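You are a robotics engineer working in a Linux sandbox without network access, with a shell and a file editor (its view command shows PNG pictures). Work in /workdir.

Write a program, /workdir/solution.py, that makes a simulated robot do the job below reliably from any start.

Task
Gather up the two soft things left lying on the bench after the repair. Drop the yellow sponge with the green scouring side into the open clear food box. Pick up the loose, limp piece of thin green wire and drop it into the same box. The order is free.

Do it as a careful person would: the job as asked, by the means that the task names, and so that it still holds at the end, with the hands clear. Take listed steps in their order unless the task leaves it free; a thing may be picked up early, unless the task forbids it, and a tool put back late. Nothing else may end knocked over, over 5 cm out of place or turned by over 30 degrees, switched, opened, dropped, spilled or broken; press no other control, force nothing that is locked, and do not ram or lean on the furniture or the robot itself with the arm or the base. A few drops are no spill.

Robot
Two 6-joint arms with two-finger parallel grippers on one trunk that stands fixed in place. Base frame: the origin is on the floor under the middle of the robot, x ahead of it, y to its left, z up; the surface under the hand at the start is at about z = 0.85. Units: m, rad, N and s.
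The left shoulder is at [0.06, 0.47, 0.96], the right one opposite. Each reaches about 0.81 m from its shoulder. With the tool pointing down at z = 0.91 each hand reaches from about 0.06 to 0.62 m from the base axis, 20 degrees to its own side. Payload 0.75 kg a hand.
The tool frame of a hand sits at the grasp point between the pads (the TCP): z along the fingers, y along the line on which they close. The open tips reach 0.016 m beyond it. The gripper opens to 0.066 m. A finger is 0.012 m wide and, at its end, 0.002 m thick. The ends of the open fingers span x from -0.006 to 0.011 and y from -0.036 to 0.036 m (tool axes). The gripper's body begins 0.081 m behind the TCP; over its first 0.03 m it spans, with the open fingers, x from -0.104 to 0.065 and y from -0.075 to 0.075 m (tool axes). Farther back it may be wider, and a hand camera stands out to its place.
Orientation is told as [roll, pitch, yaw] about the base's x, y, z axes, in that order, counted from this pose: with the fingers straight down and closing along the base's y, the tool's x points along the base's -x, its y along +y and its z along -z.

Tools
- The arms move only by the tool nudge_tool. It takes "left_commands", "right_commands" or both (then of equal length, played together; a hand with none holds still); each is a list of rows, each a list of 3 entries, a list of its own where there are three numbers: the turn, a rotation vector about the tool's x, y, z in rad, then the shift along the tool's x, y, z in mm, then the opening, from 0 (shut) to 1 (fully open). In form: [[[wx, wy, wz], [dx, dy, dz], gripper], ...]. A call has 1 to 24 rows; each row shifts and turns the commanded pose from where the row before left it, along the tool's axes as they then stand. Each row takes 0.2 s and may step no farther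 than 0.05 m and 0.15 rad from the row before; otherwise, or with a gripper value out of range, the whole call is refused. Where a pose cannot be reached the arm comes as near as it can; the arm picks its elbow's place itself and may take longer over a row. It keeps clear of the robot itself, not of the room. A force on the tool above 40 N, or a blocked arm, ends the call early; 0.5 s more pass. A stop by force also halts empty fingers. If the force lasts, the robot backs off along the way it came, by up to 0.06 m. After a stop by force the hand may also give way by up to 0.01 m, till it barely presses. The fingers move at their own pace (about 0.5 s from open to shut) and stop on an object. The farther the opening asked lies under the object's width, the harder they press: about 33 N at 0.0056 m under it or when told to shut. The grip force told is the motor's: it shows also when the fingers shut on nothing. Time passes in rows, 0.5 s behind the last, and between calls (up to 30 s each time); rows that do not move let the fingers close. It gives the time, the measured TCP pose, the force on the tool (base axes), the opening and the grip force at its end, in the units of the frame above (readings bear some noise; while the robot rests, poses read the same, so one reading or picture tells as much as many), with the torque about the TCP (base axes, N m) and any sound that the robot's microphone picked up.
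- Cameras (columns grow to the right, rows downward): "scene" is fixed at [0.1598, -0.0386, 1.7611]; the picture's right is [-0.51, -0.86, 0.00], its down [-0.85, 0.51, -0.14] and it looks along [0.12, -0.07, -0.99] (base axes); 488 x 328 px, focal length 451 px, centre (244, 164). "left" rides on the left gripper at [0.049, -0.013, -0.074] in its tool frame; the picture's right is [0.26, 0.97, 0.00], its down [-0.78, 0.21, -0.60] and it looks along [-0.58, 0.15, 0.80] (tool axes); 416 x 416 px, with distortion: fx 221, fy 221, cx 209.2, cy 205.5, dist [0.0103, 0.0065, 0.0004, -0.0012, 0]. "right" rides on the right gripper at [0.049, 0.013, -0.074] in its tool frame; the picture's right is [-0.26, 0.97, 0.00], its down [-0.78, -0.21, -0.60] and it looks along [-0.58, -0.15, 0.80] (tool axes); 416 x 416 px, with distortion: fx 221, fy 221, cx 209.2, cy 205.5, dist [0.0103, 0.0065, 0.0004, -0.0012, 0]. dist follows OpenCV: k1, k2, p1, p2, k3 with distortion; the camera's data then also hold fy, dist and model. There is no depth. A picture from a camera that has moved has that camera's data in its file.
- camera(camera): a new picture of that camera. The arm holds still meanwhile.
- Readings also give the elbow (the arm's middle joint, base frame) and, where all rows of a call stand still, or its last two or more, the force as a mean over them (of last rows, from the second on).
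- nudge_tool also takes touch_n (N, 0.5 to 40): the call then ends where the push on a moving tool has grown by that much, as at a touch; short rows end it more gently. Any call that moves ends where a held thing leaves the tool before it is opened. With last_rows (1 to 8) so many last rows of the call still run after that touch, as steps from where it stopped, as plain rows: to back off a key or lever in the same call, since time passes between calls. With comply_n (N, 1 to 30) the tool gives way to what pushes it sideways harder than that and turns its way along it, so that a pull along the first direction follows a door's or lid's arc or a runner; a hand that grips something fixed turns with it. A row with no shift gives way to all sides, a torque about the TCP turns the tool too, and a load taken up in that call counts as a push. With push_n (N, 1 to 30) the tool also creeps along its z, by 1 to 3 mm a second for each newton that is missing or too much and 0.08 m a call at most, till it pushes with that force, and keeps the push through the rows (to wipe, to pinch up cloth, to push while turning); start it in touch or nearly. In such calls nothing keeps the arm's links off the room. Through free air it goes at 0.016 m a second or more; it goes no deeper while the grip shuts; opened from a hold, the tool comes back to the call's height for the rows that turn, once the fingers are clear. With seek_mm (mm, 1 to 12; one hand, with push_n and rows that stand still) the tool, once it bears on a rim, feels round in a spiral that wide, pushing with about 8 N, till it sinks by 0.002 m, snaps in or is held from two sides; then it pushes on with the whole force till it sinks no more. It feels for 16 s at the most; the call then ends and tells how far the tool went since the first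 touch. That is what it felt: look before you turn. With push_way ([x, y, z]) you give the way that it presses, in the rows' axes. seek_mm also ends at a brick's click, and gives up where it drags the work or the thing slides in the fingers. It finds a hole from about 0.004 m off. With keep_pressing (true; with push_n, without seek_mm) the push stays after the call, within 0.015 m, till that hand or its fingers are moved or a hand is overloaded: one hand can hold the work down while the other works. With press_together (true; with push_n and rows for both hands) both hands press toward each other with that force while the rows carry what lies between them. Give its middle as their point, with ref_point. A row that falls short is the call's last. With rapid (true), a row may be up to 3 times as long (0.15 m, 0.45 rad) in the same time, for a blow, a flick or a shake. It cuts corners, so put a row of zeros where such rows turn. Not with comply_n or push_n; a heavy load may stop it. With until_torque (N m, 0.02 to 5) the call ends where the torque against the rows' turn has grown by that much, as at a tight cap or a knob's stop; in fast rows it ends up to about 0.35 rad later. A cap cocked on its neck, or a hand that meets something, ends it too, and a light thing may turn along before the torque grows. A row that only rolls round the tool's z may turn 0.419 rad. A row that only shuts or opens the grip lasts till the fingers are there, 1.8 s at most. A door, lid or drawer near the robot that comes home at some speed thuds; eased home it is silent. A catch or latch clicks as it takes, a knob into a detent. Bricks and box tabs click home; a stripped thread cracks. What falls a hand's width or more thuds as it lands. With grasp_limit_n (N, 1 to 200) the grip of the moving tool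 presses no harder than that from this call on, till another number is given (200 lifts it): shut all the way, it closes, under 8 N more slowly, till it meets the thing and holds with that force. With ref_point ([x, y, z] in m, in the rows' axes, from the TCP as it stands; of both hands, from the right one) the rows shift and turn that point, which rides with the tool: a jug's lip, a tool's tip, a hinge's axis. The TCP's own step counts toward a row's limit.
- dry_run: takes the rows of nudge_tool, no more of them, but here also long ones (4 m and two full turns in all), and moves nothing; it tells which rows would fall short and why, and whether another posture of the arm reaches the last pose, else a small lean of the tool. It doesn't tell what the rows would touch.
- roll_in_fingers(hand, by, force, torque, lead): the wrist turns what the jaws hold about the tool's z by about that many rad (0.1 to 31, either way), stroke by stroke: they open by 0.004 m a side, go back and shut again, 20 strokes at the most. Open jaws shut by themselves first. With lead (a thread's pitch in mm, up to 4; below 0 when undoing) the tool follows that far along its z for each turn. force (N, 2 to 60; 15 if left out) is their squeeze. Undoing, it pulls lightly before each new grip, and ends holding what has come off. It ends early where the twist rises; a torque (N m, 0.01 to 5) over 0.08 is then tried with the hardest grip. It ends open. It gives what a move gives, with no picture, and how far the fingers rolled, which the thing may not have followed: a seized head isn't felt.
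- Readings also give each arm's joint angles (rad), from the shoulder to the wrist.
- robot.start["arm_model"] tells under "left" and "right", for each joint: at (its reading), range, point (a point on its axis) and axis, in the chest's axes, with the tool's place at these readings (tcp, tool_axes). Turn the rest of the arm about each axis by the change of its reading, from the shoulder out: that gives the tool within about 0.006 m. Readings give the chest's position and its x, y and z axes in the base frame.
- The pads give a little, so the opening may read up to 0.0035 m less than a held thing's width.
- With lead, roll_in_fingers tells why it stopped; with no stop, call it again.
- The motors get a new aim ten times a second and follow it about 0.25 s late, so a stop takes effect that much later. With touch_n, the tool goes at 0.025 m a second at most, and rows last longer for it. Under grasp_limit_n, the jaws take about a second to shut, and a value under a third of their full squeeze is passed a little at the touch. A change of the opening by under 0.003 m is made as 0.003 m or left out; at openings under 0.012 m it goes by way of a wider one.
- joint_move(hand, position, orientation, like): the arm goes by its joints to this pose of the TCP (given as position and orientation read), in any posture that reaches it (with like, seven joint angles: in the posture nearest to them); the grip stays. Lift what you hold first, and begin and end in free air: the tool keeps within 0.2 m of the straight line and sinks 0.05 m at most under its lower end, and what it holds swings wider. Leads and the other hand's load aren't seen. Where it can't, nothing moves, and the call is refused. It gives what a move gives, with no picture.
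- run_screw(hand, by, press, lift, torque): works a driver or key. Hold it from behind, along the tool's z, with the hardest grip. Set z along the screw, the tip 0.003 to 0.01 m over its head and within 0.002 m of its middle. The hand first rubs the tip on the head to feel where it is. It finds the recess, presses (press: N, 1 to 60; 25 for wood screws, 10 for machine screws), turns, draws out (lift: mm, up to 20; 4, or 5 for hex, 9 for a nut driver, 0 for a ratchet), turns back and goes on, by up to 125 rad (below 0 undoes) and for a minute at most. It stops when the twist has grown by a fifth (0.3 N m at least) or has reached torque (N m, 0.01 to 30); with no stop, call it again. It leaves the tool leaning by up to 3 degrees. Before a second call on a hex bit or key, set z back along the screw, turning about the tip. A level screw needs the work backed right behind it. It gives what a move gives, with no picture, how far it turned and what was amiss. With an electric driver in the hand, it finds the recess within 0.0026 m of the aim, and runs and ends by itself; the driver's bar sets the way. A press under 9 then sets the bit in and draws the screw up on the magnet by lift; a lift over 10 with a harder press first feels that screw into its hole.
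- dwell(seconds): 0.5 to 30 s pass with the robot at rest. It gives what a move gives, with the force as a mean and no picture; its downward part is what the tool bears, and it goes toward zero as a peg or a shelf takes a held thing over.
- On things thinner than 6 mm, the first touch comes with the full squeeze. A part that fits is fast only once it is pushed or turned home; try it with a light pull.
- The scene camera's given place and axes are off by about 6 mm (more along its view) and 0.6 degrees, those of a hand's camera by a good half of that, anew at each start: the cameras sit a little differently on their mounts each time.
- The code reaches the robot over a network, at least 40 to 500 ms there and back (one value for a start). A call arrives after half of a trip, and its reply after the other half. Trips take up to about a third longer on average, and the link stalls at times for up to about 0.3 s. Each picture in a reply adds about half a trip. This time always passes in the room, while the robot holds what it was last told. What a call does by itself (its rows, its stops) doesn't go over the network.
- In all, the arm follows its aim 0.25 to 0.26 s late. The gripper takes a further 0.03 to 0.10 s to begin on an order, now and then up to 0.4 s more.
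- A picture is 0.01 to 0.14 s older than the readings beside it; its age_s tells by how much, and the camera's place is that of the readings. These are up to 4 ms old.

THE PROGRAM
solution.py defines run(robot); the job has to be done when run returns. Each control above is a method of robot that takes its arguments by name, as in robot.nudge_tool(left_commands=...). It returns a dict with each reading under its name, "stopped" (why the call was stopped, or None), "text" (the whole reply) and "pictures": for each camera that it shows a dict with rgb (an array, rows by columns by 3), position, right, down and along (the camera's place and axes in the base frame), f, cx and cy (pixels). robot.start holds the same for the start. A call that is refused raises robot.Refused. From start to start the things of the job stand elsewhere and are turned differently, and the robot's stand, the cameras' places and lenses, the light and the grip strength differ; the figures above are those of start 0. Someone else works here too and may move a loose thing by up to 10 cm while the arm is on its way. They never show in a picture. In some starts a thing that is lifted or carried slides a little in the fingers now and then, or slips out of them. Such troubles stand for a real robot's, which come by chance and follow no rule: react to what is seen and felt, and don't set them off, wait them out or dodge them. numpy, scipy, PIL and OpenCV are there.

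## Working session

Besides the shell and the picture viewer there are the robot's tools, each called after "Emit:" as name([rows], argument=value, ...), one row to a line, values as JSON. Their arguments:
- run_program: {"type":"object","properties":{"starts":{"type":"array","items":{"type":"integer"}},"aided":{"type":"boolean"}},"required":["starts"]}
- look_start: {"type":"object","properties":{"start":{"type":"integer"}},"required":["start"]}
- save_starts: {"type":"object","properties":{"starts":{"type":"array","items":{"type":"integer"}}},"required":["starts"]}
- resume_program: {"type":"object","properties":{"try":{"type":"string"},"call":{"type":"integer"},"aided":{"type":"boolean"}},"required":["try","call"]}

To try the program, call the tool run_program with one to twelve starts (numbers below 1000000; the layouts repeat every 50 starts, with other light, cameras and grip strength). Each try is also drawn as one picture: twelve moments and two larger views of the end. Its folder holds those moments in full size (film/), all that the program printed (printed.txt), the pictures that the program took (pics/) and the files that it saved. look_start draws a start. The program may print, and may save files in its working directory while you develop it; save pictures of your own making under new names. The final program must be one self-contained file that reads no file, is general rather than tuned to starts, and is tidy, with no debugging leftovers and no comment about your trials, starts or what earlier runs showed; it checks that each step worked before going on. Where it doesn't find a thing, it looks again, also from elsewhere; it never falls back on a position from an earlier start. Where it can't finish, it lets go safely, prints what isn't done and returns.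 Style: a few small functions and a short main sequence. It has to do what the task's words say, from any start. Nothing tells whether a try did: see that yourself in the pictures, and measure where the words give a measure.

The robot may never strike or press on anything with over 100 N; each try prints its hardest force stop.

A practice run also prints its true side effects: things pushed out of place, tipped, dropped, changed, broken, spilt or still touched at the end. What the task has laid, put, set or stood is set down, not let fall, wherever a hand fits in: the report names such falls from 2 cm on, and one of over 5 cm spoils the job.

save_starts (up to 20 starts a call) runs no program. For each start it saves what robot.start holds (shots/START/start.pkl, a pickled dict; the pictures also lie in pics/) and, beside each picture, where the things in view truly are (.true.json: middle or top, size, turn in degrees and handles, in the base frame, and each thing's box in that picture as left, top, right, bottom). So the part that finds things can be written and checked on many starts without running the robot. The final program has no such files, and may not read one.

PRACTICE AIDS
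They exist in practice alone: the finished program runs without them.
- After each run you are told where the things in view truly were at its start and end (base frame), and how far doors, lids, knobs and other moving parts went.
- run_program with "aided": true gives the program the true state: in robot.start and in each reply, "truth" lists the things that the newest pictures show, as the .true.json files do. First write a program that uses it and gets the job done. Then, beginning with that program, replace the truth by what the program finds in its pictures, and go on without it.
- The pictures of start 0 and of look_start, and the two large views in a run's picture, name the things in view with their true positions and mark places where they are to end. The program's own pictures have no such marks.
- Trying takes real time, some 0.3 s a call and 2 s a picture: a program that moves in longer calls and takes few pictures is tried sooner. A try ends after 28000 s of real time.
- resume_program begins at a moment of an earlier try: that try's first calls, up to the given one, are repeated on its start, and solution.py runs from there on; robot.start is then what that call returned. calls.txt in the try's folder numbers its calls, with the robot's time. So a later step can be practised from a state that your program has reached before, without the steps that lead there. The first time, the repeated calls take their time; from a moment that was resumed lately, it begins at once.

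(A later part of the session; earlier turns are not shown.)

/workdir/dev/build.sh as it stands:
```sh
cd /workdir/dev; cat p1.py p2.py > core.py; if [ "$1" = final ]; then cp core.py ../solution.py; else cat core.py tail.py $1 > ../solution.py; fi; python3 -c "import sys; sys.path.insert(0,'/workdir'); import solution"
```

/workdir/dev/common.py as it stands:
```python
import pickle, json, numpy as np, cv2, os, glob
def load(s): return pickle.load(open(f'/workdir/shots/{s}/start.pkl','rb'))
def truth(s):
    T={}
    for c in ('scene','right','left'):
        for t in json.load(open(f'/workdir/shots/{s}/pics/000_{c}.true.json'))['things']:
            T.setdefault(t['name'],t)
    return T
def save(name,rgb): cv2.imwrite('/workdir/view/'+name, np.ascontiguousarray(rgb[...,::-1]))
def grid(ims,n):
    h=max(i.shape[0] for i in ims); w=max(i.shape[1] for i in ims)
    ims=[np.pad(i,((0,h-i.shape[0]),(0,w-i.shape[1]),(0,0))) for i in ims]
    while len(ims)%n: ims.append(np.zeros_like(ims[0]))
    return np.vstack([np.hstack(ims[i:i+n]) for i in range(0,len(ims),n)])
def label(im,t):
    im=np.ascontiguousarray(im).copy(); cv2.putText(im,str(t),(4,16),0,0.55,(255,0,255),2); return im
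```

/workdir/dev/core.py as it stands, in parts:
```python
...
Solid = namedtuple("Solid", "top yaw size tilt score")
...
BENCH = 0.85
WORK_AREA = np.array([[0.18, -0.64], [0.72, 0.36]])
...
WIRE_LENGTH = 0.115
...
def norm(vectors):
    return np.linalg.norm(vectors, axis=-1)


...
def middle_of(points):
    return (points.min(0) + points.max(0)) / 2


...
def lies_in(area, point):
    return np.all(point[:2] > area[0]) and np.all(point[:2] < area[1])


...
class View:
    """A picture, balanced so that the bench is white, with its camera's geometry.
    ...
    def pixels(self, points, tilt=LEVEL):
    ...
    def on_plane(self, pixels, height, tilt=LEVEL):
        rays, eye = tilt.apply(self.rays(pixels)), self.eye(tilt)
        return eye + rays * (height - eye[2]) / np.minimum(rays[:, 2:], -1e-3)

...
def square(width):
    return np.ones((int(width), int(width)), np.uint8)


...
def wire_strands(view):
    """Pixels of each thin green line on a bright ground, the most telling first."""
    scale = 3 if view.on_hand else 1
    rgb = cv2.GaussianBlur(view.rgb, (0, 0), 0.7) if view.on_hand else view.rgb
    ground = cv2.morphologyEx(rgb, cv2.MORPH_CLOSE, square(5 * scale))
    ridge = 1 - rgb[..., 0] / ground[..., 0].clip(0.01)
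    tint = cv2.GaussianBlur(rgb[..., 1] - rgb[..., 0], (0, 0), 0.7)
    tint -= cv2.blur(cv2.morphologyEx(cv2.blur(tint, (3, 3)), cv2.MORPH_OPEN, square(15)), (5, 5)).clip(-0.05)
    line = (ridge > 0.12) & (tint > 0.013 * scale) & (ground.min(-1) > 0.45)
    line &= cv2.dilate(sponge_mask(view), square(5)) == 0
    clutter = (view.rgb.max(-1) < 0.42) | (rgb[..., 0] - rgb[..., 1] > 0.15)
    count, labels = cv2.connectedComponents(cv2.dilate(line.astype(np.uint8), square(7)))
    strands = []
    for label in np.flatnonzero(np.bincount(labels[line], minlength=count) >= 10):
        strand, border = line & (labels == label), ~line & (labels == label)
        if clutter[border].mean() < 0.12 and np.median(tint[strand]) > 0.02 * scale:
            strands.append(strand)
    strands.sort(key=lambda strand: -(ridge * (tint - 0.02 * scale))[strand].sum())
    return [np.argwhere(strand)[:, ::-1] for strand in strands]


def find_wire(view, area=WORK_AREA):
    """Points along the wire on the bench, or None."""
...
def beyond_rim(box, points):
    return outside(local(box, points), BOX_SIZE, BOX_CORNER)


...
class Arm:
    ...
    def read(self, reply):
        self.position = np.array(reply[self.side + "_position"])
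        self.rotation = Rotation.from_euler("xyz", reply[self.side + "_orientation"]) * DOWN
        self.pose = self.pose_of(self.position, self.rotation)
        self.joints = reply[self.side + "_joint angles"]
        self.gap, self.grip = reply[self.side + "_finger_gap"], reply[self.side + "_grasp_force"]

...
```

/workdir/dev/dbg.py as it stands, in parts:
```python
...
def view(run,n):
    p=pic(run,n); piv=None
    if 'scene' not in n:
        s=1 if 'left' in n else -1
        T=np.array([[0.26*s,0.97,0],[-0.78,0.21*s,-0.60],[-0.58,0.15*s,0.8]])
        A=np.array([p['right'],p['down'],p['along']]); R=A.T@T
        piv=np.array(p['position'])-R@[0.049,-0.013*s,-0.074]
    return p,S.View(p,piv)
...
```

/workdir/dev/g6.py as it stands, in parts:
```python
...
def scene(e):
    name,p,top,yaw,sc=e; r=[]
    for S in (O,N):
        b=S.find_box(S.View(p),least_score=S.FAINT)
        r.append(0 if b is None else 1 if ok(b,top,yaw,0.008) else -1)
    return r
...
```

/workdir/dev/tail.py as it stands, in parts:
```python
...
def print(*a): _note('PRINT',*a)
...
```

Emit:
run_program(starts=[8012,8013,8014,8015,8016,8017,8018,8019,8020,8021,8022,8023])

```text
start 8012: the program ran to its end; ended at 105 s after 76 calls; force stops 0; side effects: none; picture: runs/061_start8012/film.png
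truly, at the start (base frame, m): sponge middle [0.448, -0.282, 0.866]; food box middle [0.351, -0.019, 0.88], turned -124.0 degrees; green wire middle [0.463, -0.168, 0.851]
truly, at the end (base frame, m): sponge middle [0.352, -0.018, 0.872]; food box middle [0.351, -0.019, 0.88], turned -124.0 degrees; throttle slider middle [0.537, -0.542, 0.892], slid to -0.0 (shut 0.0, open 0.04); transmitter power switch middle [0.545, -0.588, 0.892], slid to 0.0 (shut 0.0, open 0.012); steering wheel middle [0.557, -0.65, 0.894], turned to 45.0 degrees (shut 0.0, open 90.0); radio transmitter middle [0.596, -0.6, 0.893], turned -90.0 degrees; marker cone middle [0.555, -0.755, 0.871], turned -90.0 degrees
truly, parts that move: throttle slider slides from 0 (shut) to 40 (open) mm: -0 at the start, -0 to -0 on the way, -0 at the end; transmitter power switch slides from 0 (shut) to 12 (open) mm: 0 at the start, 0 to 0 on the way, 0 at the end; steering wheel turns from 0 (shut) to 90 (open) degrees: 45 at the start, 45 to 45 on the way, 45 at the end; front left wheel turns from 0 (shut) to 360 (open) degrees: -0 at the start, -0 to -0 on the way, -0 at the end; suspension arm turns from 0 (shut) to 7 (open) degrees: -0 at the start, -0 to -0 on the way, -0 at the end; servo lead turns from 0 (shut) to 50 (open) degrees: -0 at the start, -0 to -0 on the way, 0 at the end; suspension arm turns from 0 (shut) to 7 (open) degrees: -0 at the start, -0 to -0 on the way, -0 at the end; steering knuckle turns from 0 (shut) to 16 (open) degrees: 0 at the start, 0 to 0 on the way, 0 at the end

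start 8013: the program ran to its end; ended at 92 s after 71 calls; force stops 0; side effects: none; picture: runs/061_start8013/film.png
truly, at the start (base frame, m): sponge middle [0.396, -0.332, 0.866]; food box middle [0.369, 0.021, 0.88], turned -90.0 degrees; green wire middle [0.513, -0.168, 0.851]
truly, at the end (base frame, m): sponge middle [0.369, 0.024, 0.872]; food box middle [0.369, 0.021, 0.88], turned -90.0 degrees; throttle slider middle [0.587, -0.542, 0.892], slid to -0.0 (shut 0.0, open 0.04); transmitter power switch middle [0.595, -0.588, 0.892], slid to 0.0 (shut 0.0, open 0.012); steering wheel middle [0.607, -0.65, 0.894], turned to 45.0 degrees (shut 0.0, open 90.0)
truly, parts that move: throttle slider slides from 0 (shut) to 40 (open) mm: -0 at the start, -0 to -0 on the way, -0 at the end; steering wheel turns from 0 (shut) to 90 (open) degrees: 45 at the start, 45 to 45 on the way, 45 at the end; front left wheel turns from 0 (shut) to 360 (open) degrees: -0 at the start, -0 to -0 on the way, -0 at the end; suspension arm turns from 0 (shut) to 7 (open) degrees: -0 at the start, -0 to -0 on the way, -0 at the end; servo lead turns from 0 (shut) to 50 (open) degrees: -0 at the start, -0 to -0 on the way, -0 at the end; steering knuckle turns from 0 (shut) to 16 (open) degrees: 0 at the start, 0 to 0 on the way, 0 at the end; front right wheel turns from 0 (shut) to 360 (open) degrees: 0 at the start, 0 to 0 on the way, 0 at the end; pickup wheel turns from 0 (shut) to 360 (open) degrees: -0 at the start, -0 to -0 on the way, -0 at the end

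start 8014: the program ran to its end; ended at 92 s after 73 calls; force stops 0; side effects: none; picture: runs/061_start8014/film.png
truly, at the start (base frame, m): sponge middle [0.321, -0.31, 0.866]; food box middle [0.379, -0.036, 0.88], turned -148.0 degrees; green wire middle [0.513, -0.168, 0.851]
truly, at the end (base frame, m): sponge middle [0.374, -0.044, 0.872]; food box middle [0.381, -0.041, 0.88], turned -146.0 degrees; throttle slider middle [0.587, -0.542, 0.892], slid to -0.0 (shut 0.0, open 0.04); transmitter power switch middle [0.595, -0.588, 0.892], slid to 0.0 (shut 0.0, open 0.012); steering wheel middle [0.607, -0.65, 0.894], turned to 45.0 degrees (shut 0.0, open 90.0)
truly, parts that move: throttle slider slides from 0 (shut) to 40 (open) mm: -0 at the start, -0 to -0 on the way, -0 at the end; front left wheel turns from 0 (shut) to 360 (open) degrees: -0 at the start, -0 to -0 on the way, -0 at the end; suspension arm turns from 0 (shut) to 7 (open) degrees: -0 at the start, -0 to -0 on the way, -0 at the end; servo lead turns from 0 (shut) to 50 (open) degrees: -0 at the start, -0 to -0 on the way, -0 at the end; steering knuckle turns from 0 (shut) to 16 (open) degrees: 0 at the start, 0 to 0 on the way, 0 at the end; front right wheel turns from 0 (shut) to 360 (open) degrees: 0 at the start, 0 to 0 on the way, 0 at the end; rear left wheel turns from 0 (shut) to 360 (open) degrees: -0 at the start, -0 to -0 on the way, -0 at the end; battery strap turns from 180 (shut) to 0 (open) degrees: -0 at the start, -0 to -0 on the way, -0 at the end

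start 8015: the program ran to its end; ended at 103 s after 74 calls; force stops 0; side effects: none; picture: runs/061_start8015/film.png
truly, at the start (base frame, m): sponge middle [0.318, -0.284, 0.866]; food box middle [0.389, -0.01, 0.88], turned -127.0 degrees; green wire middle [0.513, -0.118, 0.851]
truly, at the end (base frame, m): sponge middle [0.389, 0.069, 0.872]; food box middle [0.383, 0.062, 0.88], turned -128.0 degrees; throttle slider middle [0.587, -0.492, 0.892], slid to -0.0 (shut 0.0, open 0.04); transmitter power switch middle [0.595, -0.538, 0.892], slid to 0.0 (shut 0.0, open 0.012); steering wheel middle [0.607, -0.6, 0.894], turned to 45.0 degrees (shut 0.0, open 90.0)
truly, parts that move: transmitter power switch slides from 0 (shut) to 12 (open) mm: 0 at the start, 0 to 0 on the way, 0 at the end; steering wheel turns from 0 (shut) to 90 (open) degrees: 45 at the start, 45 to 45 on the way, 45 at the end; front left wheel turns from 0 (shut) to 360 (open) degrees: -0 at the start, -0 to -0 on the way, -0 at the end; suspension arm turns from 0 (shut) to 7 (open) degrees: -0 at the start, -0 to -0 on the way, -0 at the end; servo lead turns from 0 (shut) to 50 (open) degrees: -0 at the start, -0 to -0 on the way, -0 at the end; servo lead turns from 0 (shut) to 50 (open) degrees: 0 at the start, 0 to 0 on the way, 0 at the end; servo lead turns from 0 (shut) to 50 (open) degrees: -0 at the start, -0 to -0 on the way, -0 at the end; steering knuckle turns from 0 (shut) to 16 (open) degrees: 0 at the start, 0 to 0 on the way, 0 at the end

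start 8016: the program ran to its end; ended at 107 s after 75 calls; force stops 0; side effects: none; picture: runs/061_start8016/film.png
truly, at the start (base frame, m): sponge middle [0.562, -0.335, 0.866]; food box middle [0.518, 0.024, 0.88], turned -172.0 degrees; green wire middle [0.563, -0.218, 0.851]
truly, at the end (base frame, m): sponge middle [0.528, 0.025, 0.872]; food box middle [0.518, 0.024, 0.88], turned -172.0 degrees
truly, parts that move: front left wheel turns from 0 (shut) to 360 (open) degrees: -0 at the start, -0 to -0 on the way, -0 at the end; suspension arm turns from 0 (shut) to 7 (open) degrees: -0 at the start, -0 to -0 on the way, -0 at the end; suspension arm turns from 0 (shut) to 7 (open) degrees: -0 at the start, -0 to -0 on the way, -0 at the end; pickup wheel turns from 0 (shut) to 360 (open) degrees: -0 at the start, -0 to -0 on the way, -0 at the end; steering knuckle turns from 0 (shut) to 16 (open) degrees: 0 at the start, 0 to 0 on the way, 0 at the end; front right wheel turns from 0 (shut) to 360 (open) degrees: 0 at the start, 0 to 0 on the way, 0 at the end; servo lead turns from 0 (shut) to 50 (open) degrees: -0 at the start, -0 to -0 on the way, 0 at the end; pickup wheel turns from 0 (shut) to 360 (open) degrees: -0 at the start, -0 to -0 on the way, -0 at the end

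start 8017: the program ran to its end; ended at 162 s after 128 calls; force stops 0; side effects: none; picture: runs/061_start8017/film.png
truly, at the start (base frame, m): sponge middle [0.332, -0.184, 0.866]; food box middle [0.391, 0.098, 0.88], turned -14.0 degrees; green wire middle [0.513, -0.118, 0.851]
truly, at the end (base frame, m): sponge middle [0.393, 0.096, 0.873]; food box middle [0.391, 0.098, 0.88], turned -14.0 degrees; green wire middle [0.392, 0.105, 0.856]; throttle slider middle [0.587, -0.492, 0.892], slid to -0.0 (shut 0.0, open 0.04); transmitter power switch middle [0.595, -0.538, 0.892], slid to 0.0 (shut 0.0, open 0.012); steering wheel middle [0.607, -0.6, 0.894], turned to 45.0 degrees (shut 0.0, open 90.0)
truly, parts that move: front left wheel turns from 0 (shut) to 360 (open) degrees: -0 at the start, -0 to -0 on the way, -0 at the end; servo lead turns from 0 (shut) to 50 (open) degrees: -0 at the start, -0 to -0 on the way, -0 at the end; servo lead turns from 0 (shut) to 50 (open) degrees: 0 at the start, 0 to 0 on the way, 0 at the end; suspension arm turns from 0 (shut) to 7 (open) degrees: -0 at the start, -0 to -0 on the way, -0 at the end; suspension arm turns from 0 (shut) to 7 (open) degrees: -0 at the start, -0 to -0 on the way, -0 at the end; steering knuckle turns from 0 (shut) to 16 (open) degrees: 0 at the start, 0 to 0 on the way, 0 at the end; motor fan turns from 0 (shut) to 360 (open) degrees: -0 at the start, -0 to -0 on the way, -0 at the end; front right wheel turns from 0 (shut) to 360 (open) degrees: 0 at the start, 0 to 0 on the way, 0 at the end

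start 8018: the program ran to its end; ended at 118 s after 75 calls; force stops 0; side effects: none; picture: runs/061_start8018/film.png
truly, at the start (base frame, m): sponge middle [0.343, -0.278, 0.866]; food box middle [0.303, 0.042, 0.88], turned -151.0 degrees; green wire middle [0.463, -0.168, 0.851]; front left wheel middle [0.637, -0.102, 0.88], turned to -0.0 degrees (shut 0.0, open 360.0); suspension arm middle [0.664, -0.078, 0.874], turned to -0.0 degrees (shut 0.0, open 7.0)
truly, at the end (base frame, m): sponge middle [0.295, 0.039, 0.872]; food box middle [0.303, 0.042, 0.88], turned -151.0 degrees; throttle slider middle [0.537, -0.542, 0.892], slid to -0.0 (shut 0.0, open 0.04); transmitter power switch middle [0.545, -0.588, 0.892], slid to 0.0 (shut 0.0, open 0.012); steering wheel middle [0.557, -0.65, 0.894], turned to 45.0 degrees (shut 0.0, open 90.0); radio transmitter middle [0.596, -0.6, 0.893], turned -90.0 degrees; marker cone middle [0.555, -0.755, 0.871], turned -90.0 degrees
truly, parts that move: front left wheel turns from 0 (shut) to 360 (open) degrees: -0 at the start, -0 to -0 on the way, -0 at the end; suspension arm turns from 0 (shut) to 7 (open) degrees: -0 at the start, -0 to -0 on the way, -0 at the end; servo lead turns from 0 (shut) to 50 (open) degrees: -0 at the start, -0 to -0 on the way, -0 at the end; servo lead turns from 0 (shut) to 50 (open) degrees: 0 at the start, 0 to 0 on the way, 0 at the end; servo lead turns from 0 (shut) to 50 (open) degrees: -0 at the start, -0 to -0 on the way, -0 at the end; steering knuckle turns from 0 (shut) to 16 (open) degrees: 0 at the start, 0 to 0 on the way, 0 at the end; motor fan turns from 0 (shut) to 360 (open) degrees: -0 at the start, -0 to -0 on the way, -0 at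 the end; front right wheel turns from 0 (shut) to 360 (open) degrees: 0 at the start, 0 to 0 on the way, 0 at the end

start 8019: the program ran to its end; ended at 195 s after 134 calls; force stops 0; side effects: none; picture: runs/061_start8019/film.png
truly, at the start (base frame, m): sponge middle [0.43, -0.369, 0.866]; food box middle [0.432, 0.081, 0.88], turned -24.0 degrees; steering wheel middle [0.607, -0.65, 0.894], turned to 45.0 degrees (shut 0.0, open 90.0); transmitter power switch middle [0.595, -0.588, 0.892], slid to 0.0 (shut 0.0, open 0.012); throttle slider middle [0.587, -0.542, 0.892], slid to -0.0 (shut 0.0, open 0.04); marker cone middle [0.605, -0.755, 0.871], turned -90.0 degrees; marker cone middle [0.565, -0.825, 0.871], turned -67.0 degrees; radio transmitter middle [0.646, -0.6, 0.893], turned -90.0 degrees; marker cone middle [0.615, -0.865, 0.871], turned -44.0 degrees; battery pack middle [0.702, -0.577, 0.874], turned -90.0 degrees; battery pack middle [0.724, -0.794, 0.863], turned 4.0 degrees; battery pack middle [0.713, -0.844, 0.863], turned -5.0 degrees
truly, at the end (base frame, m): sponge middle [0.424, 0.086, 0.872]; food box middle [0.432, 0.081, 0.88], turned -24.0 degrees; throttle slider middle [0.587, -0.542, 0.892], slid to -0.0 (shut 0.0, open 0.04); transmitter power switch middle [0.595, -0.588, 0.892], slid to 0.0 (shut 0.0, open 0.012); steering wheel middle [0.607, -0.65, 0.894], turned to 45.0 degrees (shut 0.0, open 90.0)
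truly, parts that move: steering wheel turns from 0 (shut) to 90 (open) degrees: 45 at the start, 45 to 45 on the way, 45 at the end; transmitter power switch slides from 0 (shut) to 12 (open) mm: 0 at the start, 0 to 0 on the way, 0 at the end; throttle slider slides from 0 (shut) to 40 (open) mm: -0 at the start, -0 to -0 on the way, -0 at the end; front left wheel turns from 0 (shut) to 360 (open) degrees: -0 at the start, -0 to -0 on the way, -0 at the end; suspension arm turns from 0 (shut) to 7 (open) degrees: -0 at the start, -0 to -0 on the way, -0 at the end; suspension arm turns from 0 (shut) to 7 (open) degrees: -0 at the start, -0 to -0 on the way, -0 at the end; motor fan turns from 0 (shut) to 360 (open) degrees: -0 at the start, -0 to -0 on the way, -0 at the end; front right wheel turns from 0 (shut) to 360 (open) degrees: 0 at the start, 0 to 0 on the way, 0 at the end

start 8020: the program ran to its end; ended at 253 s after 147 calls; force stops 0; side effects: none; picture: runs/061_start8020/film.png
truly, at the start (base frame, m): sponge middle [0.391, -0.209, 0.866]; food box middle [0.366, 0.138, 0.88], turned 129.0 degrees; green wire middle [0.463, -0.118, 0.851]; car stand middle [0.64, 0.53, 0.876], turned 0.0 degrees; throttle slider middle [0.537, -0.492, 0.892], slid to -0.0 (shut 0.0, open 0.04); transmitter power switch middle [0.545, -0.538, 0.892], slid to 0.0 (shut 0.0, open 0.012); steering wheel middle [0.557, -0.6, 0.894], turned to 45.0 degrees (shut 0.0, open 90.0); radio transmitter middle [0.596, -0.55, 0.893], turned -90.0 degrees; pickup wheel middle [0.693, 0.206, 0.878], turned to -0.0 degrees (shut 0.0, open 360.0)
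truly, at the end (base frame, m): sponge middle [0.365, 0.138, 0.872]; food box middle [0.366, 0.138, 0.88], turned 129.0 degrees; throttle slider middle [0.537, -0.492, 0.892], slid to -0.0 (shut 0.0, open 0.04); transmitter power switch middle [0.545, -0.538, 0.892], slid to 0.0 (shut 0.0, open 0.012); steering wheel middle [0.557, -0.6, 0.894], turned to 45.0 degrees (shut 0.0, open 90.0); radio transmitter middle [0.596, -0.55, 0.893], turned -90.0 degrees; marker cone middle [0.555, -0.705, 0.871], turned -90.0 degrees; marker cone middle [0.515, -0.775, 0.871], turned -67.0 degrees
truly, parts that move: throttle slider slides from 0 (shut) to 40 (open) mm: -0 at the start, -0 to -0 on the way, -0 at the end; transmitter power switch slides from 0 (shut) to 12 (open) mm: 0 at the start, 0 to 0 on the way, 0 at the end; steering wheel turns from 0 (shut) to 90 (open) degrees: 45 at the start, 45 to 45 on the way, 45 at the end; pickup wheel turns from 0 (shut) to 360 (open) degrees: -0 at the start, -0 to -0 on the way, -0 at the end; front left wheel turns from 0 (shut) to 360 (open) degrees: -0 at the start, -0 to -0 on the way, -0 at the end; suspension arm turns from 0 (shut) to 7 (open) degrees: -0 at the start, -0 to -0 on the way, -0 at the end; suspension arm turns from 0 (shut) to 7 (open) degrees: -0 at the start, -0 to -0 on the way, -0 at the end; steering knuckle turns from 0 (shut) to 16 (open) degrees: 0 at the start, 0 to 0 on the way, 0 at the end

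start 8021: the program ran to its end; ended at 109 s after 74 calls; force stops 0; side effects: none; picture: runs/061_start8021/film.png
truly, at the start (base frame, m): sponge middle [0.33, -0.28, 0.866]; food box middle [0.368, 0.002, 0.88], turned 3.0 degrees; green wire middle [0.513, -0.168, 0.851]
truly, at the end (base frame, m): sponge middle [0.367, 0.001, 0.871]; food box middle [0.368, 0.002, 0.88], turned 3.0 degrees; throttle slider middle [0.587, -0.542, 0.892], slid to -0.0 (shut 0.0, open 0.04); transmitter power switch middle [0.595, -0.588, 0.892], slid to 0.0 (shut 0.0, open 0.012); steering wheel middle [0.607, -0.65, 0.894], turned to 45.0 degrees (shut 0.0, open 90.0)
truly, parts that move: throttle slider slides from 0 (shut) to 40 (open) mm: -0 at the start, -0 to -0 on the way, -0 at the end; transmitter power switch slides from 0 (shut) to 12 (open) mm: 0 at the start, 0 to 0 on the way, 0 at the end; steering wheel turns from 0 (shut) to 90 (open) degrees: 45 at the start, 45 to 45 on the way, 45 at the end; front left wheel turns from 0 (shut) to 360 (open) degrees: -0 at the start, -0 to -0 on the way, -0 at the end; suspension arm turns from 0 (shut) to 7 (open) degrees: -0 at the start, -0 to -0 on the way, -0 at the end; servo lead turns from 0 (shut) to 50 (open) degrees: -0 at the start, -0 to -0 on the way, -0 at the end; servo lead turns from 0 (shut) to 50 (open) degrees: 0 at the start, 0 to 0 on the way, 0 at the end; suspension arm turns from 0 (shut) to 7 (open) degrees: -0 at the start, -0 to -0 on the way, -0 at the end

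start 8022: the program ran to its end; ended at 96 s after 78 calls; force stops 0; side effects: none; picture: runs/061_start8022/film.png
truly, at the start (base frame, m): sponge middle [0.378, -0.212, 0.866]; food box middle [0.51, -0.019, 0.88], turned -116.0 degrees; green wire middle [0.563, -0.168, 0.851]
truly, at the end (base frame, m): sponge middle [0.508, -0.025, 0.871]; food box middle [0.509, -0.019, 0.88], turned -116.0 degrees; throttle slider middle [0.637, -0.542, 0.892], slid to -0.0 (shut 0.0, open 0.04)
truly, parts that move: front left wheel turns from 0 (shut) to 360 (open) degrees: -0 at the start, -0 to -0 on the way, -0 at the end; suspension arm turns from 0 (shut) to 7 (open) degrees: -0 at the start, -0 to -0 on the way, -0 at the end; servo lead turns from 0 (shut) to 50 (open) degrees: -0 at the start, -0 to -0 on the way, -0 at the end; steering knuckle turns from 0 (shut) to 16 (open) degrees: 0 at the start, 0 to 0 on the way, 0 at the end; front right wheel turns from 0 (shut) to 360 (open) degrees: 0 at the start, 0 to 0 on the way, 0 at the end; pickup wheel turns from 0 (shut) to 360 (open) degrees: -0 at the start, -0 to -0 on the way, -0 at the end; motor fan turns from 0 (shut) to 360 (open) degrees: -0 at the start, -0 to -0 on the way, -0 at the end; pickup wheel turns from 0 (shut) to 360 (open) degrees: -0 at the start, -0 to -0 on the way, -0 at the end

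start 8023: the program ran to its end; ended at 150 s after 89 calls; force stops 0; side effects: none; picture: runs/061_start8023/film.png
truly, at the start (base frame, m): sponge middle [0.392, -0.338, 0.866]; food box middle [0.464, -0.025, 0.88], turned -167.0 degrees; green wire middle [0.563, -0.168, 0.851]
truly, at the end (base frame, m): sponge middle [0.472, -0.024, 0.873]; food box middle [0.464, -0.025, 0.88], turned -167.0 degrees; throttle slider middle [0.637, -0.542, 0.892], slid to -0.0 (shut 0.0, open 0.04)
truly, parts that move: front left wheel turns from 0 (shut) to 360 (open) degrees: -0 at the start, -0 to -0 on the way, -0 at the end; suspension arm turns from 0 (shut) to 7 (open) degrees: -0 at the start, -0 to -0 on the way, -0 at the end; servo lead turns from 0 (shut) to 50 (open) degrees: -0 at the start, -0 to -0 on the way, -0 at the end; servo lead turns from 0 (shut) to 50 (open) degrees: 0 at the start, 0 to 0 on the way, 0 at the end; suspension arm turns from 0 (shut) to 7 (open) degrees: -0 at the start, -0 to -0 on the way, -0 at the end; steering knuckle turns from 0 (shut) to 16 (open) degrees: 0 at the start, 0 to 0 on the way, 0 at the end; front right wheel turns from 0 (shut) to 360 (open) degrees: 0 at the start, 0 to 0 on the way, 0 at the end; pickup wheel turns from 0 (shut) to 360 (open) degrees: -0 at the start, -0 to -0 on the way, -0 at the end
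Starting over: the wire does not lie where it was sighted
Starting over: the wire does not lie where it was sighted
```

```bash
cd /workdir/dev; python3 chk.py 061
```

```text
061_start8012 5 scene pics 
061_start8013 5 scene pics 
061_start8014 5 scene pics 
061_start8015 7 scene pics 
061_start8016 5 scene pics 
061_start8017 7 scene pics 
061_start8018 5 scene pics 
061_start8019 7 scene pics 
061_start8020 7 scene pics 
061_start8021 7 scene pics 
061_start8022 7 scene pics 
061_start8023 7 scene pics the wire does not lie where it was sighted | the wire does not lie where it was sighted
```

View /workdir/view/a.png

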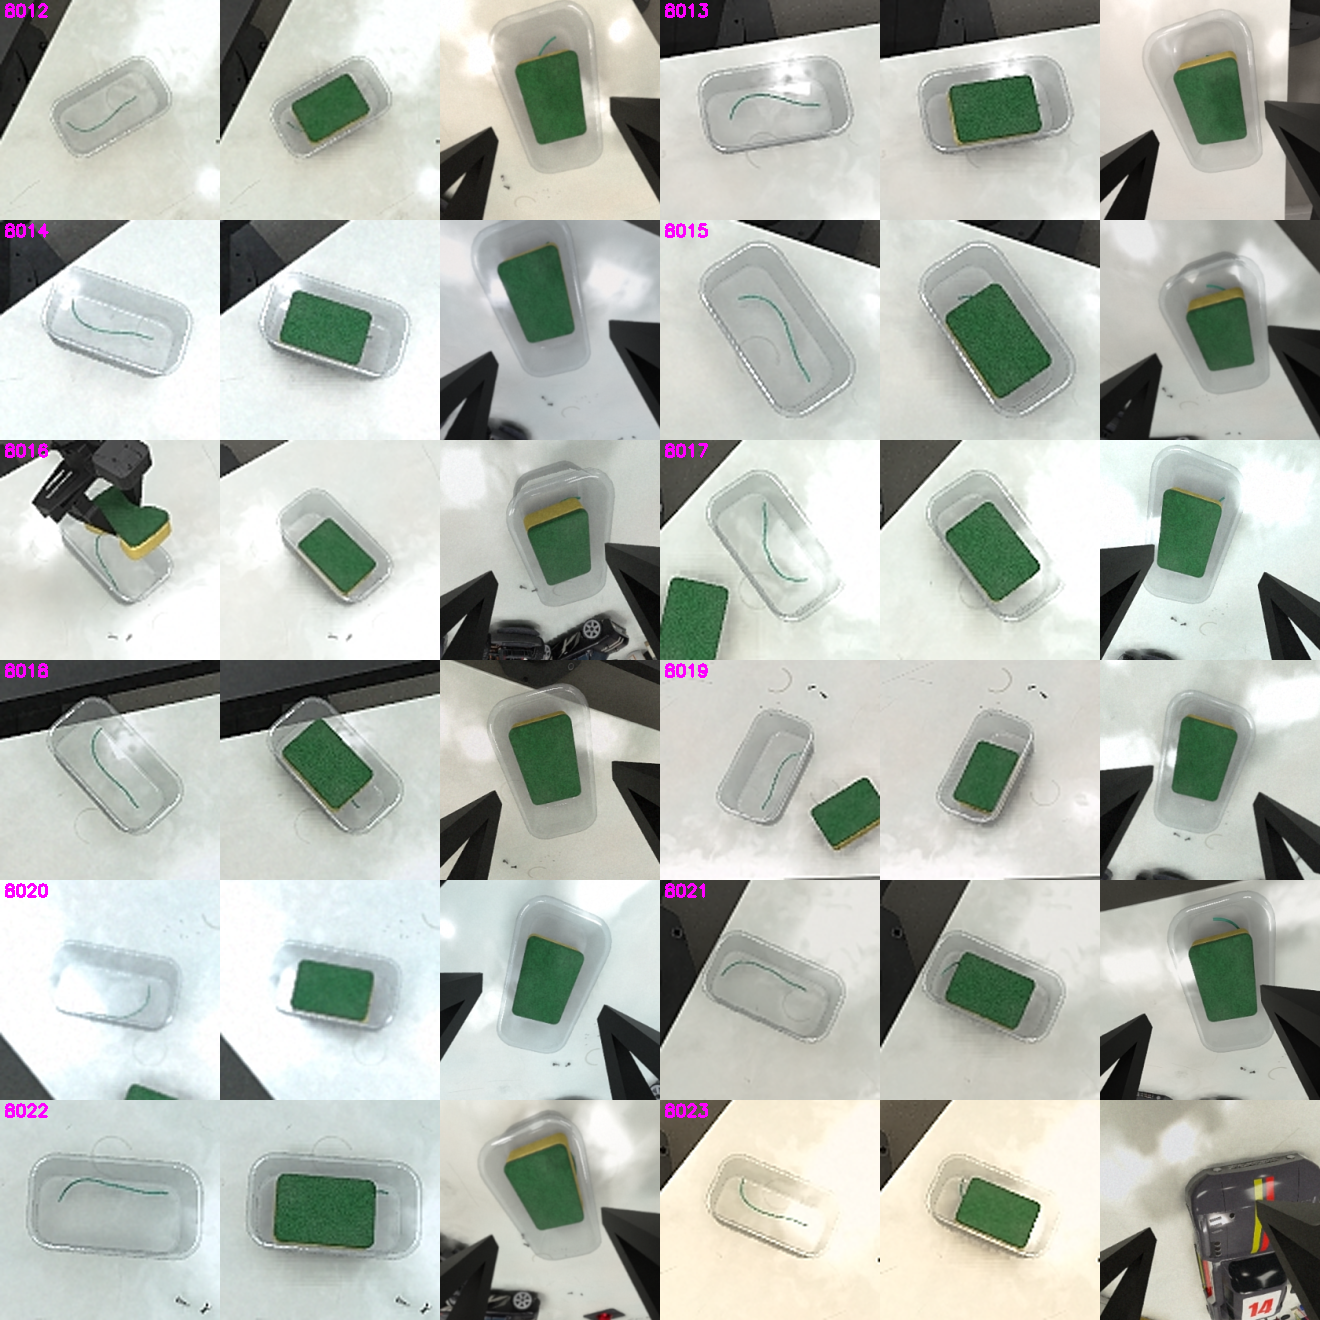

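```bash
cd /workdir/dev; cat > w1.py <<'E'
from common import *
import core as S
def pic(p):
    j=json.load(open(p[:-4]+'.json')); j['rgb']=cv2.imread(p)[...,::-1].copy(); return j
ims=[]
for run in ('061_start8023','053_start7033'):
  for p in sorted(glob.glob(f'/workdir/runs/{run}/pics/*scene.png'))[1:]:
    P=pic(p); v=S.View(P); w=S.find_wire(v)
    if w is None: continue
    print(run,os.path.basename(p),np.round(S.middle_of(w),3),len(w),round(S.norm(np.ptp(w,axis=0)),3))
    if len(ims)<8 and S.middle_of(w)[1]<-0.2:
        px=np.round(v.pixels(w)).astype(int); c=px.mean(0).astype(int)+30
        a=np.pad(P['rgb'],((30,30),(30,30),(0,0))); b=a.copy(); b[px[:,1]+30,px[:,0]+30]=(255,0,0)
        ims+=[cv2.resize(x[c[1]-30:c[1]+30,c[0]-30:c[0]+30],None,fx=5,fy=5,interpolation=cv2.INTER_NEAREST) for x in (a,b)]
save('a.png',grid(ims,4))
E
python3 w1.py
```

```text
061_start8023 006_scene.png [ 0.573 -0.164  0.85 ] 60 0.112
061_start8023 027_scene.png [ 0.686 -0.291  0.85 ] 43 0.065
061_start8023 044_scene.png [ 0.461 -0.006  0.85 ] 50 0.107
061_start8023 072_scene.png [ 0.686 -0.29   0.85 ] 51 0.066
061_start8023 089_scene.png [ 0.691 -0.291  0.85 ] 44 0.056
061_start8023 099_scene.png [ 0.686 -0.29   0.85 ] 48 0.066
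053_start7033 006_scene.png [ 0.534 -0.274  0.85 ] 59 0.108
053_start7033 030_scene.png [ 0.61  -0.365  0.85 ] 46 0.066
053_start7033 032_scene.png [ 0.61  -0.365  0.85 ] 39 0.066
053_start7033 034_scene.png [ 0.61  -0.365  0.85 ] 47 0.066
053_start7033 057_scene.png [ 0.376 -0.047  0.85 ] 54 0.111
053_start7033 091_scene.png [ 0.61  -0.365  0.85 ] 40 0.066
053_start7033 106_scene.png [ 0.61  -0.365  0.85 ] 43 0.066
053_start7033 115_scene.png [ 0.61  -0.365  0.85 ] 43 0.067
053_start7033 124_scene.png [ 0.61  -0.365  0.85 ] 42 0.066
```

View /workdir/view/a.png

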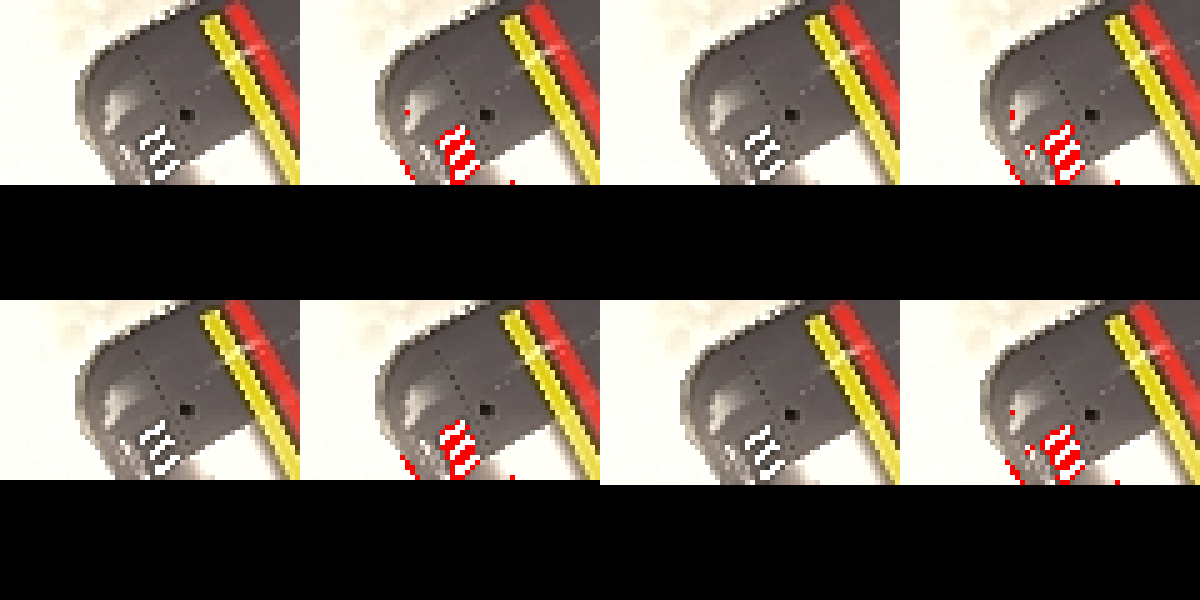

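```bash
cd /workdir/dev; cat > w2.py <<'E'
from common import *
import core as S
from core import *
def pic(p):
    j=json.load(open(p[:-4]+'.json')); j['rgb']=cv2.imread(p)[...,::-1].copy(); return j
D=[(r[0],r[1],r[2]) for r in pickle.load(open('sceneset.pkl','rb'))]
for d in sorted(glob.glob('/workdir/runs/061*')):
    P=sorted(glob.glob(d+'/pics/*scene.png'))[1:]
    for p in (P[0],P[-1]): D.append((d.split('/')[-1]+':'+os.path.basename(p)[:3],pic(p),None))
rows=[];ims=[]
for name,p,top in D:
    v=View(p)
    for k,px in enumerate(wire_strands(v)):
        pts=v.on_plane(px,BENCH); span=norm(np.ptp(pts,axis=0))
        if not(lies_in(WORK_AREA,middle_of(pts)) and 0.35*WIRE_LENGTH<span<1.6*WIRE_LENGTH): continue
        m=np.zeros(v.grey.shape,np.uint8); m[px[:,1],px[:,0]]=1; b=(cv2.dilate(m,square(7))>0)&(m==0)
        mx=v.rgb.max(-1)[b]
        rows.append((name,k,np.round(middle_of(pts)[:2],2),round(span,3),[round((mx<t).mean(),2) for t in(.42,.5,.55,.6)],px,p))
F=np.array([r[4] for r in rows]); print(len(rows),[(F[:,j]>=.12).sum() for j in range(4)],[(F[:,j]>=.05).sum() for j in range(4)])
for r in rows:
    if r[4][3]>=.05 or r[1]>0:
        print(*r[:5]); c=r[5].mean(0).astype(int)+30; a=np.pad(r[6]['rgb'],((30,30),(30,30),(0,0)))
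        ims.append(label(cv2.resize(a[c[1]-30:c[1]+30,c[0]-30:c[0]+30],None,fx=2.5,fy=2.5),r[0].split('start')[1]))
save('a.png',grid(ims,8))
E
python3 w2.py
```

```text
409 [np.int64(0), np.int64(2), np.int64(5), np.int64(8)] [np.int64(6), np.int64(12), np.int64(13), np.int64(16)]
032_start9:6 0 [ 0.36 -0.05] 0.101 [np.float64(0.07), np.float64(0.07), np.float64(0.07), np.float64(0.07)]
033_start60:0 1 [ 0.51 -0.11] 0.108 [np.float64(0.0), np.float64(0.0), np.float64(0.0), np.float64(0.0)]
033_start60:9 1 [0.35 0.07] 0.069 [np.float64(0.0), np.float64(0.0), np.float64(0.0), np.float64(0.0)]
033_start61:0 1 [ 0.35 -0.08] 0.073 [np.float64(0.0), np.float64(0.0), np.float64(0.0), np.float64(0.0)]
033_start61:0 3 [ 0.42 -0.19] 0.06 [np.float64(0.0), np.float64(0.0), np.float64(0.0), np.float64(0.0)]
033_start61:10 3 [ 0.4 -0.2] 0.048 [np.float64(0.0), np.float64(0.0), np.float64(0.0), np.float64(0.0)]
033_start61:19 0 [ 0.35 -0.17] 0.044 [np.float64(0.0), np.float64(0.02), np.float64(0.05), np.float64(0.11)]
034_start68:9 0 [0.28 0.02] 0.113 [np.float64(0.02), np.float64(0.07), np.float64(0.14), np.float64(0.16)]
034_start68:18 0 [0.26 0.02] 0.076 [np.float64(0.08), np.float64(0.18), np.float64(0.34), np.float64(0.36)]
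041_start169:0 1 [ 0.52 -0.18] 0.109 [np.float64(0.0), np.float64(0.0), np.float64(0.0), np.float64(0.0)]
041_start169:9 1 [ 0.35 -0.05] 0.104 [np.float64(0.0), np.float64(0.0), np.float64(0.0), np.float64(0.0)]
041_start169:36 0 [0.37 0.08] 0.05 [np.float64(0.03), np.float64(0.03), np.float64(0.04), np.float64(0.05)]
041_start175:0 1 [0.5 0. ] 0.157 [np.float64(0.0), np.float64(0.0), np.float64(0.0), np.float64(0.0)]
041_start175:12 1 [0.53 0.05] 0.057 [np.float64(0.0), np.float64(0.0), np.float64(0.0), np.float64(0.0)]
041_start184:9 0 [ 0.51 -0.04] 0.112 [np.float64(0.0), np.float64(0.0), np.float64(0.01), np.float64(0.05)]
042_start157:9 1 [ 0.44 -0.03] 0.122 [np.float64(0.0), np.float64(0.0), np.float64(0.0), np.float64(0.0)]
042_start216:35 0 [0.61 0.06] 0.105 [np.float64(0.03), np.float64(0.09), np.float64(0.1), np.float64(0.17)]
043_start157:9 1 [ 0.44 -0.02] 0.106 [np.float64(0.0), np.float64(0.0), np.float64(0.0), np.float64(0.0)]
043_start167:0 1 [ 0.62 -0.5 ] 0.047 [np.float64(0.0), np.float64(0.0), np.float64(0.0), np.float64(0.0)]
043_start167:6 1 [ 0.64 -0.53] 0.101 [np.float64(0.02), np.float64(0.02), np.float64(0.02), np.float64(0.03)]
044_start167:0 1 [ 0.62 -0.5 ] 0.047 [np.float64(0.0), np.float64(0.0), np.float64(0.0), np.float64(0.0)]
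044_start167:6 1 [ 0.62 -0.5 ] 0.047 [np.float64(0.0), np.float64(0.0), np.float64(0.0), np.float64(0.0)]
044_start174:9 1 [ 0.38 -0.22] 0.157 [np.float64(0.0), np.float64(0.0), np.float64(0.0), np.float64(0.0)]
044_start178:23 0 [ 0.29 -0.01] 0.117 [np.float64(0.03), np.float64(0.05), np.float64(0.05), np.float64(0.06)]
048_start302:12 1 [ 0.71 -0.57] 0.053 [np.float64(0.1), np.float64(0.1), np.float64(0.11), np.float64(0.11)]
048_start304:166 0 [ 0.44 -0.01] 0.151 [np.float64(0.0), np.float64(0.0), np.float64(0.02), np.float64(0.14)]
048_start306:0 1 [0.36 0.  ] 0.051 [np.float64(0.07), np.float64(0.07), np.float64(0.07), np.float64(0.07)]
048_start306:12 1 [0.36 0.  ] 0.051 [np.float64(0.07), np.float64(0.07), np.float64(0.07), np.float64(0.07)]
048_start306:21 0 [0.38 0.  ] 0.078 [np.float64(0.08), np.float64(0.09), np.float64(0.11), np.float64(0.12)]
048_start307:32 1 [ 0.42 -0.06] 0.105 [np.float64(0.01), np.float64(0.02), np.float64(0.02), np.float64(0.03)]
048_start310:0 1 [0.44 0.09] 0.056 [np.float64(0.0), np.float64(0.0), np.float64(0.0), np.float64(0.0)]
051_start319:0 1 [ 0.52 -0.16] 0.11 [np.float64(0.0), np.float64(0.0), np.float64(0.0), np.float64(0.0)]
051_start319:6 1 [ 0.39 -0.03] 0.105 [np.float64(0.0), np.float64(0.0), np.float64(0.0), np.float64(0.0)]
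051_start319:29 3 [0.49 0.07] 0.104 [np.float64(0.0), np.float64(0.02), np.float64(0.02), np.float64(0.03)]
051_start320:0 1 [0.38 0.09] 0.102 [np.float64(0.0), np.float64(0.0), np.float64(0.0), np.float64(0.0)]
051_start320:7 1 [0.38 0.09] 0.108 [np.float64(0.0), np.float64(0.0), np.float64(0.0), np.float64(0.0)]
051_start320:31 2 [0.4  0.09] 0.079 [np.float64(0.01), np.float64(0.01), np.float64(0.01), np.float64(0.03)]
047_start48:006 1 [ 0.46 -0.17] 0.11 [np.float64(0.0), np.float64(0.0), np.float64(0.0), np.float64(0.0)]
052_start7024:005 1 [ 0.51 -0.2 ] 0.108 [np.float64(0.0), np.float64(0.0), np.float64(0.0), np.float64(0.0)]
053_start7033:006 1 [ 0.61 -0.37] 0.066 [np.float64(0.04), np.float64(0.1), np.float64(0.15), np.float64(0.18)]
053_start7033:006 2 [ 0.43 -0.02] 0.042 [np.float64(0.0), np.float64(0.0), np.float64(0.0), np.float64(0.0)]
053_start7033:124 0 [ 0.61 -0.37] 0.066 [np.float64(0.04), np.float64(0.11), np.float64(0.15), np.float64(0.19)]
061_start8019:006 1 [ 0.52 -0.17] 0.11 [np.float64(0.0), np.float64(0.0), np.float64(0.0), np.float64(0.0)]
061_start8020:006 1 [ 0.46 -0.12] 0.085 [np.float64(0.0), np.float64(0.0), np.float64(0.0), np.float64(0.0)]
061_start8023:006 1 [ 0.69 -0.29] 0.057 [np.float64(0.04), np.float64(0.26), np.float64(0.37), np.float64(0.46)]
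```

View /workdir/view/a.png

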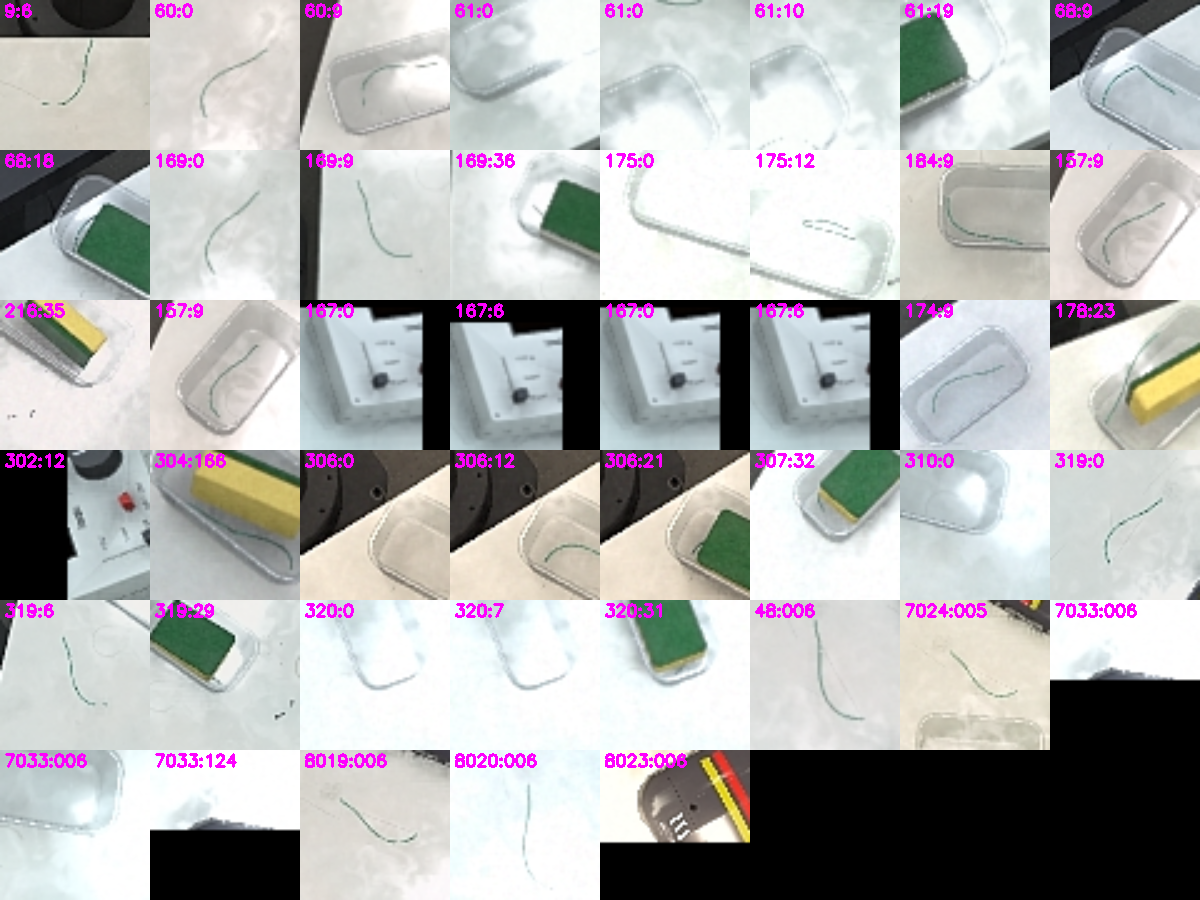

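```bash
cd /workdir/dev; cp ../solution.py solution_061.py; python3 - <<'E'
s=open('p1.py').read()
old="    clutter = (view.rgb.max(-1) < 0.42) | (rgb[..., 0] - rgb[..., 1] > 0.15)\n"
new="    clutter = (view.rgb.max(-1) < (0.42 if view.on_hand else 0.55)) | (rgb[..., 0] - rgb[..., 1] > 0.15)\n"
assert old in s; open('p1.py','w').write(s.replace(old,new))
E
sh build.sh final; python3 - <<'E'
from common import *
import core as N, solution_061 as O
for r in pickle.load(open('sceneset.pkl','rb')):
    a,b=O.find_wire(O.View(r[1])),N.find_wire(N.View(r[1]))
    if (a is None)!=(b is None) or (a is not None and a.shape!=b.shape):
        box=N.Solid(r[2],r[3],N.BOX_SIZE,N.LEVEL,0)
        print(r[0],[None if w is None else round(float(N.beyond_rim(box,N.middle_of(w))),3) for w in (a,b)])
E
python3 w1.py 2>&1 | head -5
```

```text
034_start68:9 [-0.041, None]
034_start68:18 [-0.025, None]
053_start7033:124 [0.328, None]
061_start8023 006_scene.png [ 0.573 -0.164  0.85 ] 60 0.112
061_start8023 044_scene.png [ 0.461 -0.006  0.85 ] 50 0.107
053_start7033 006_scene.png [ 0.534 -0.274  0.85 ] 59 0.108
053_start7033 030_scene.png [ 0.61  -0.365  0.85 ] 46 0.066
053_start7033 032_scene.png [ 0.43  -0.022  0.85 ] 25 0.044
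```

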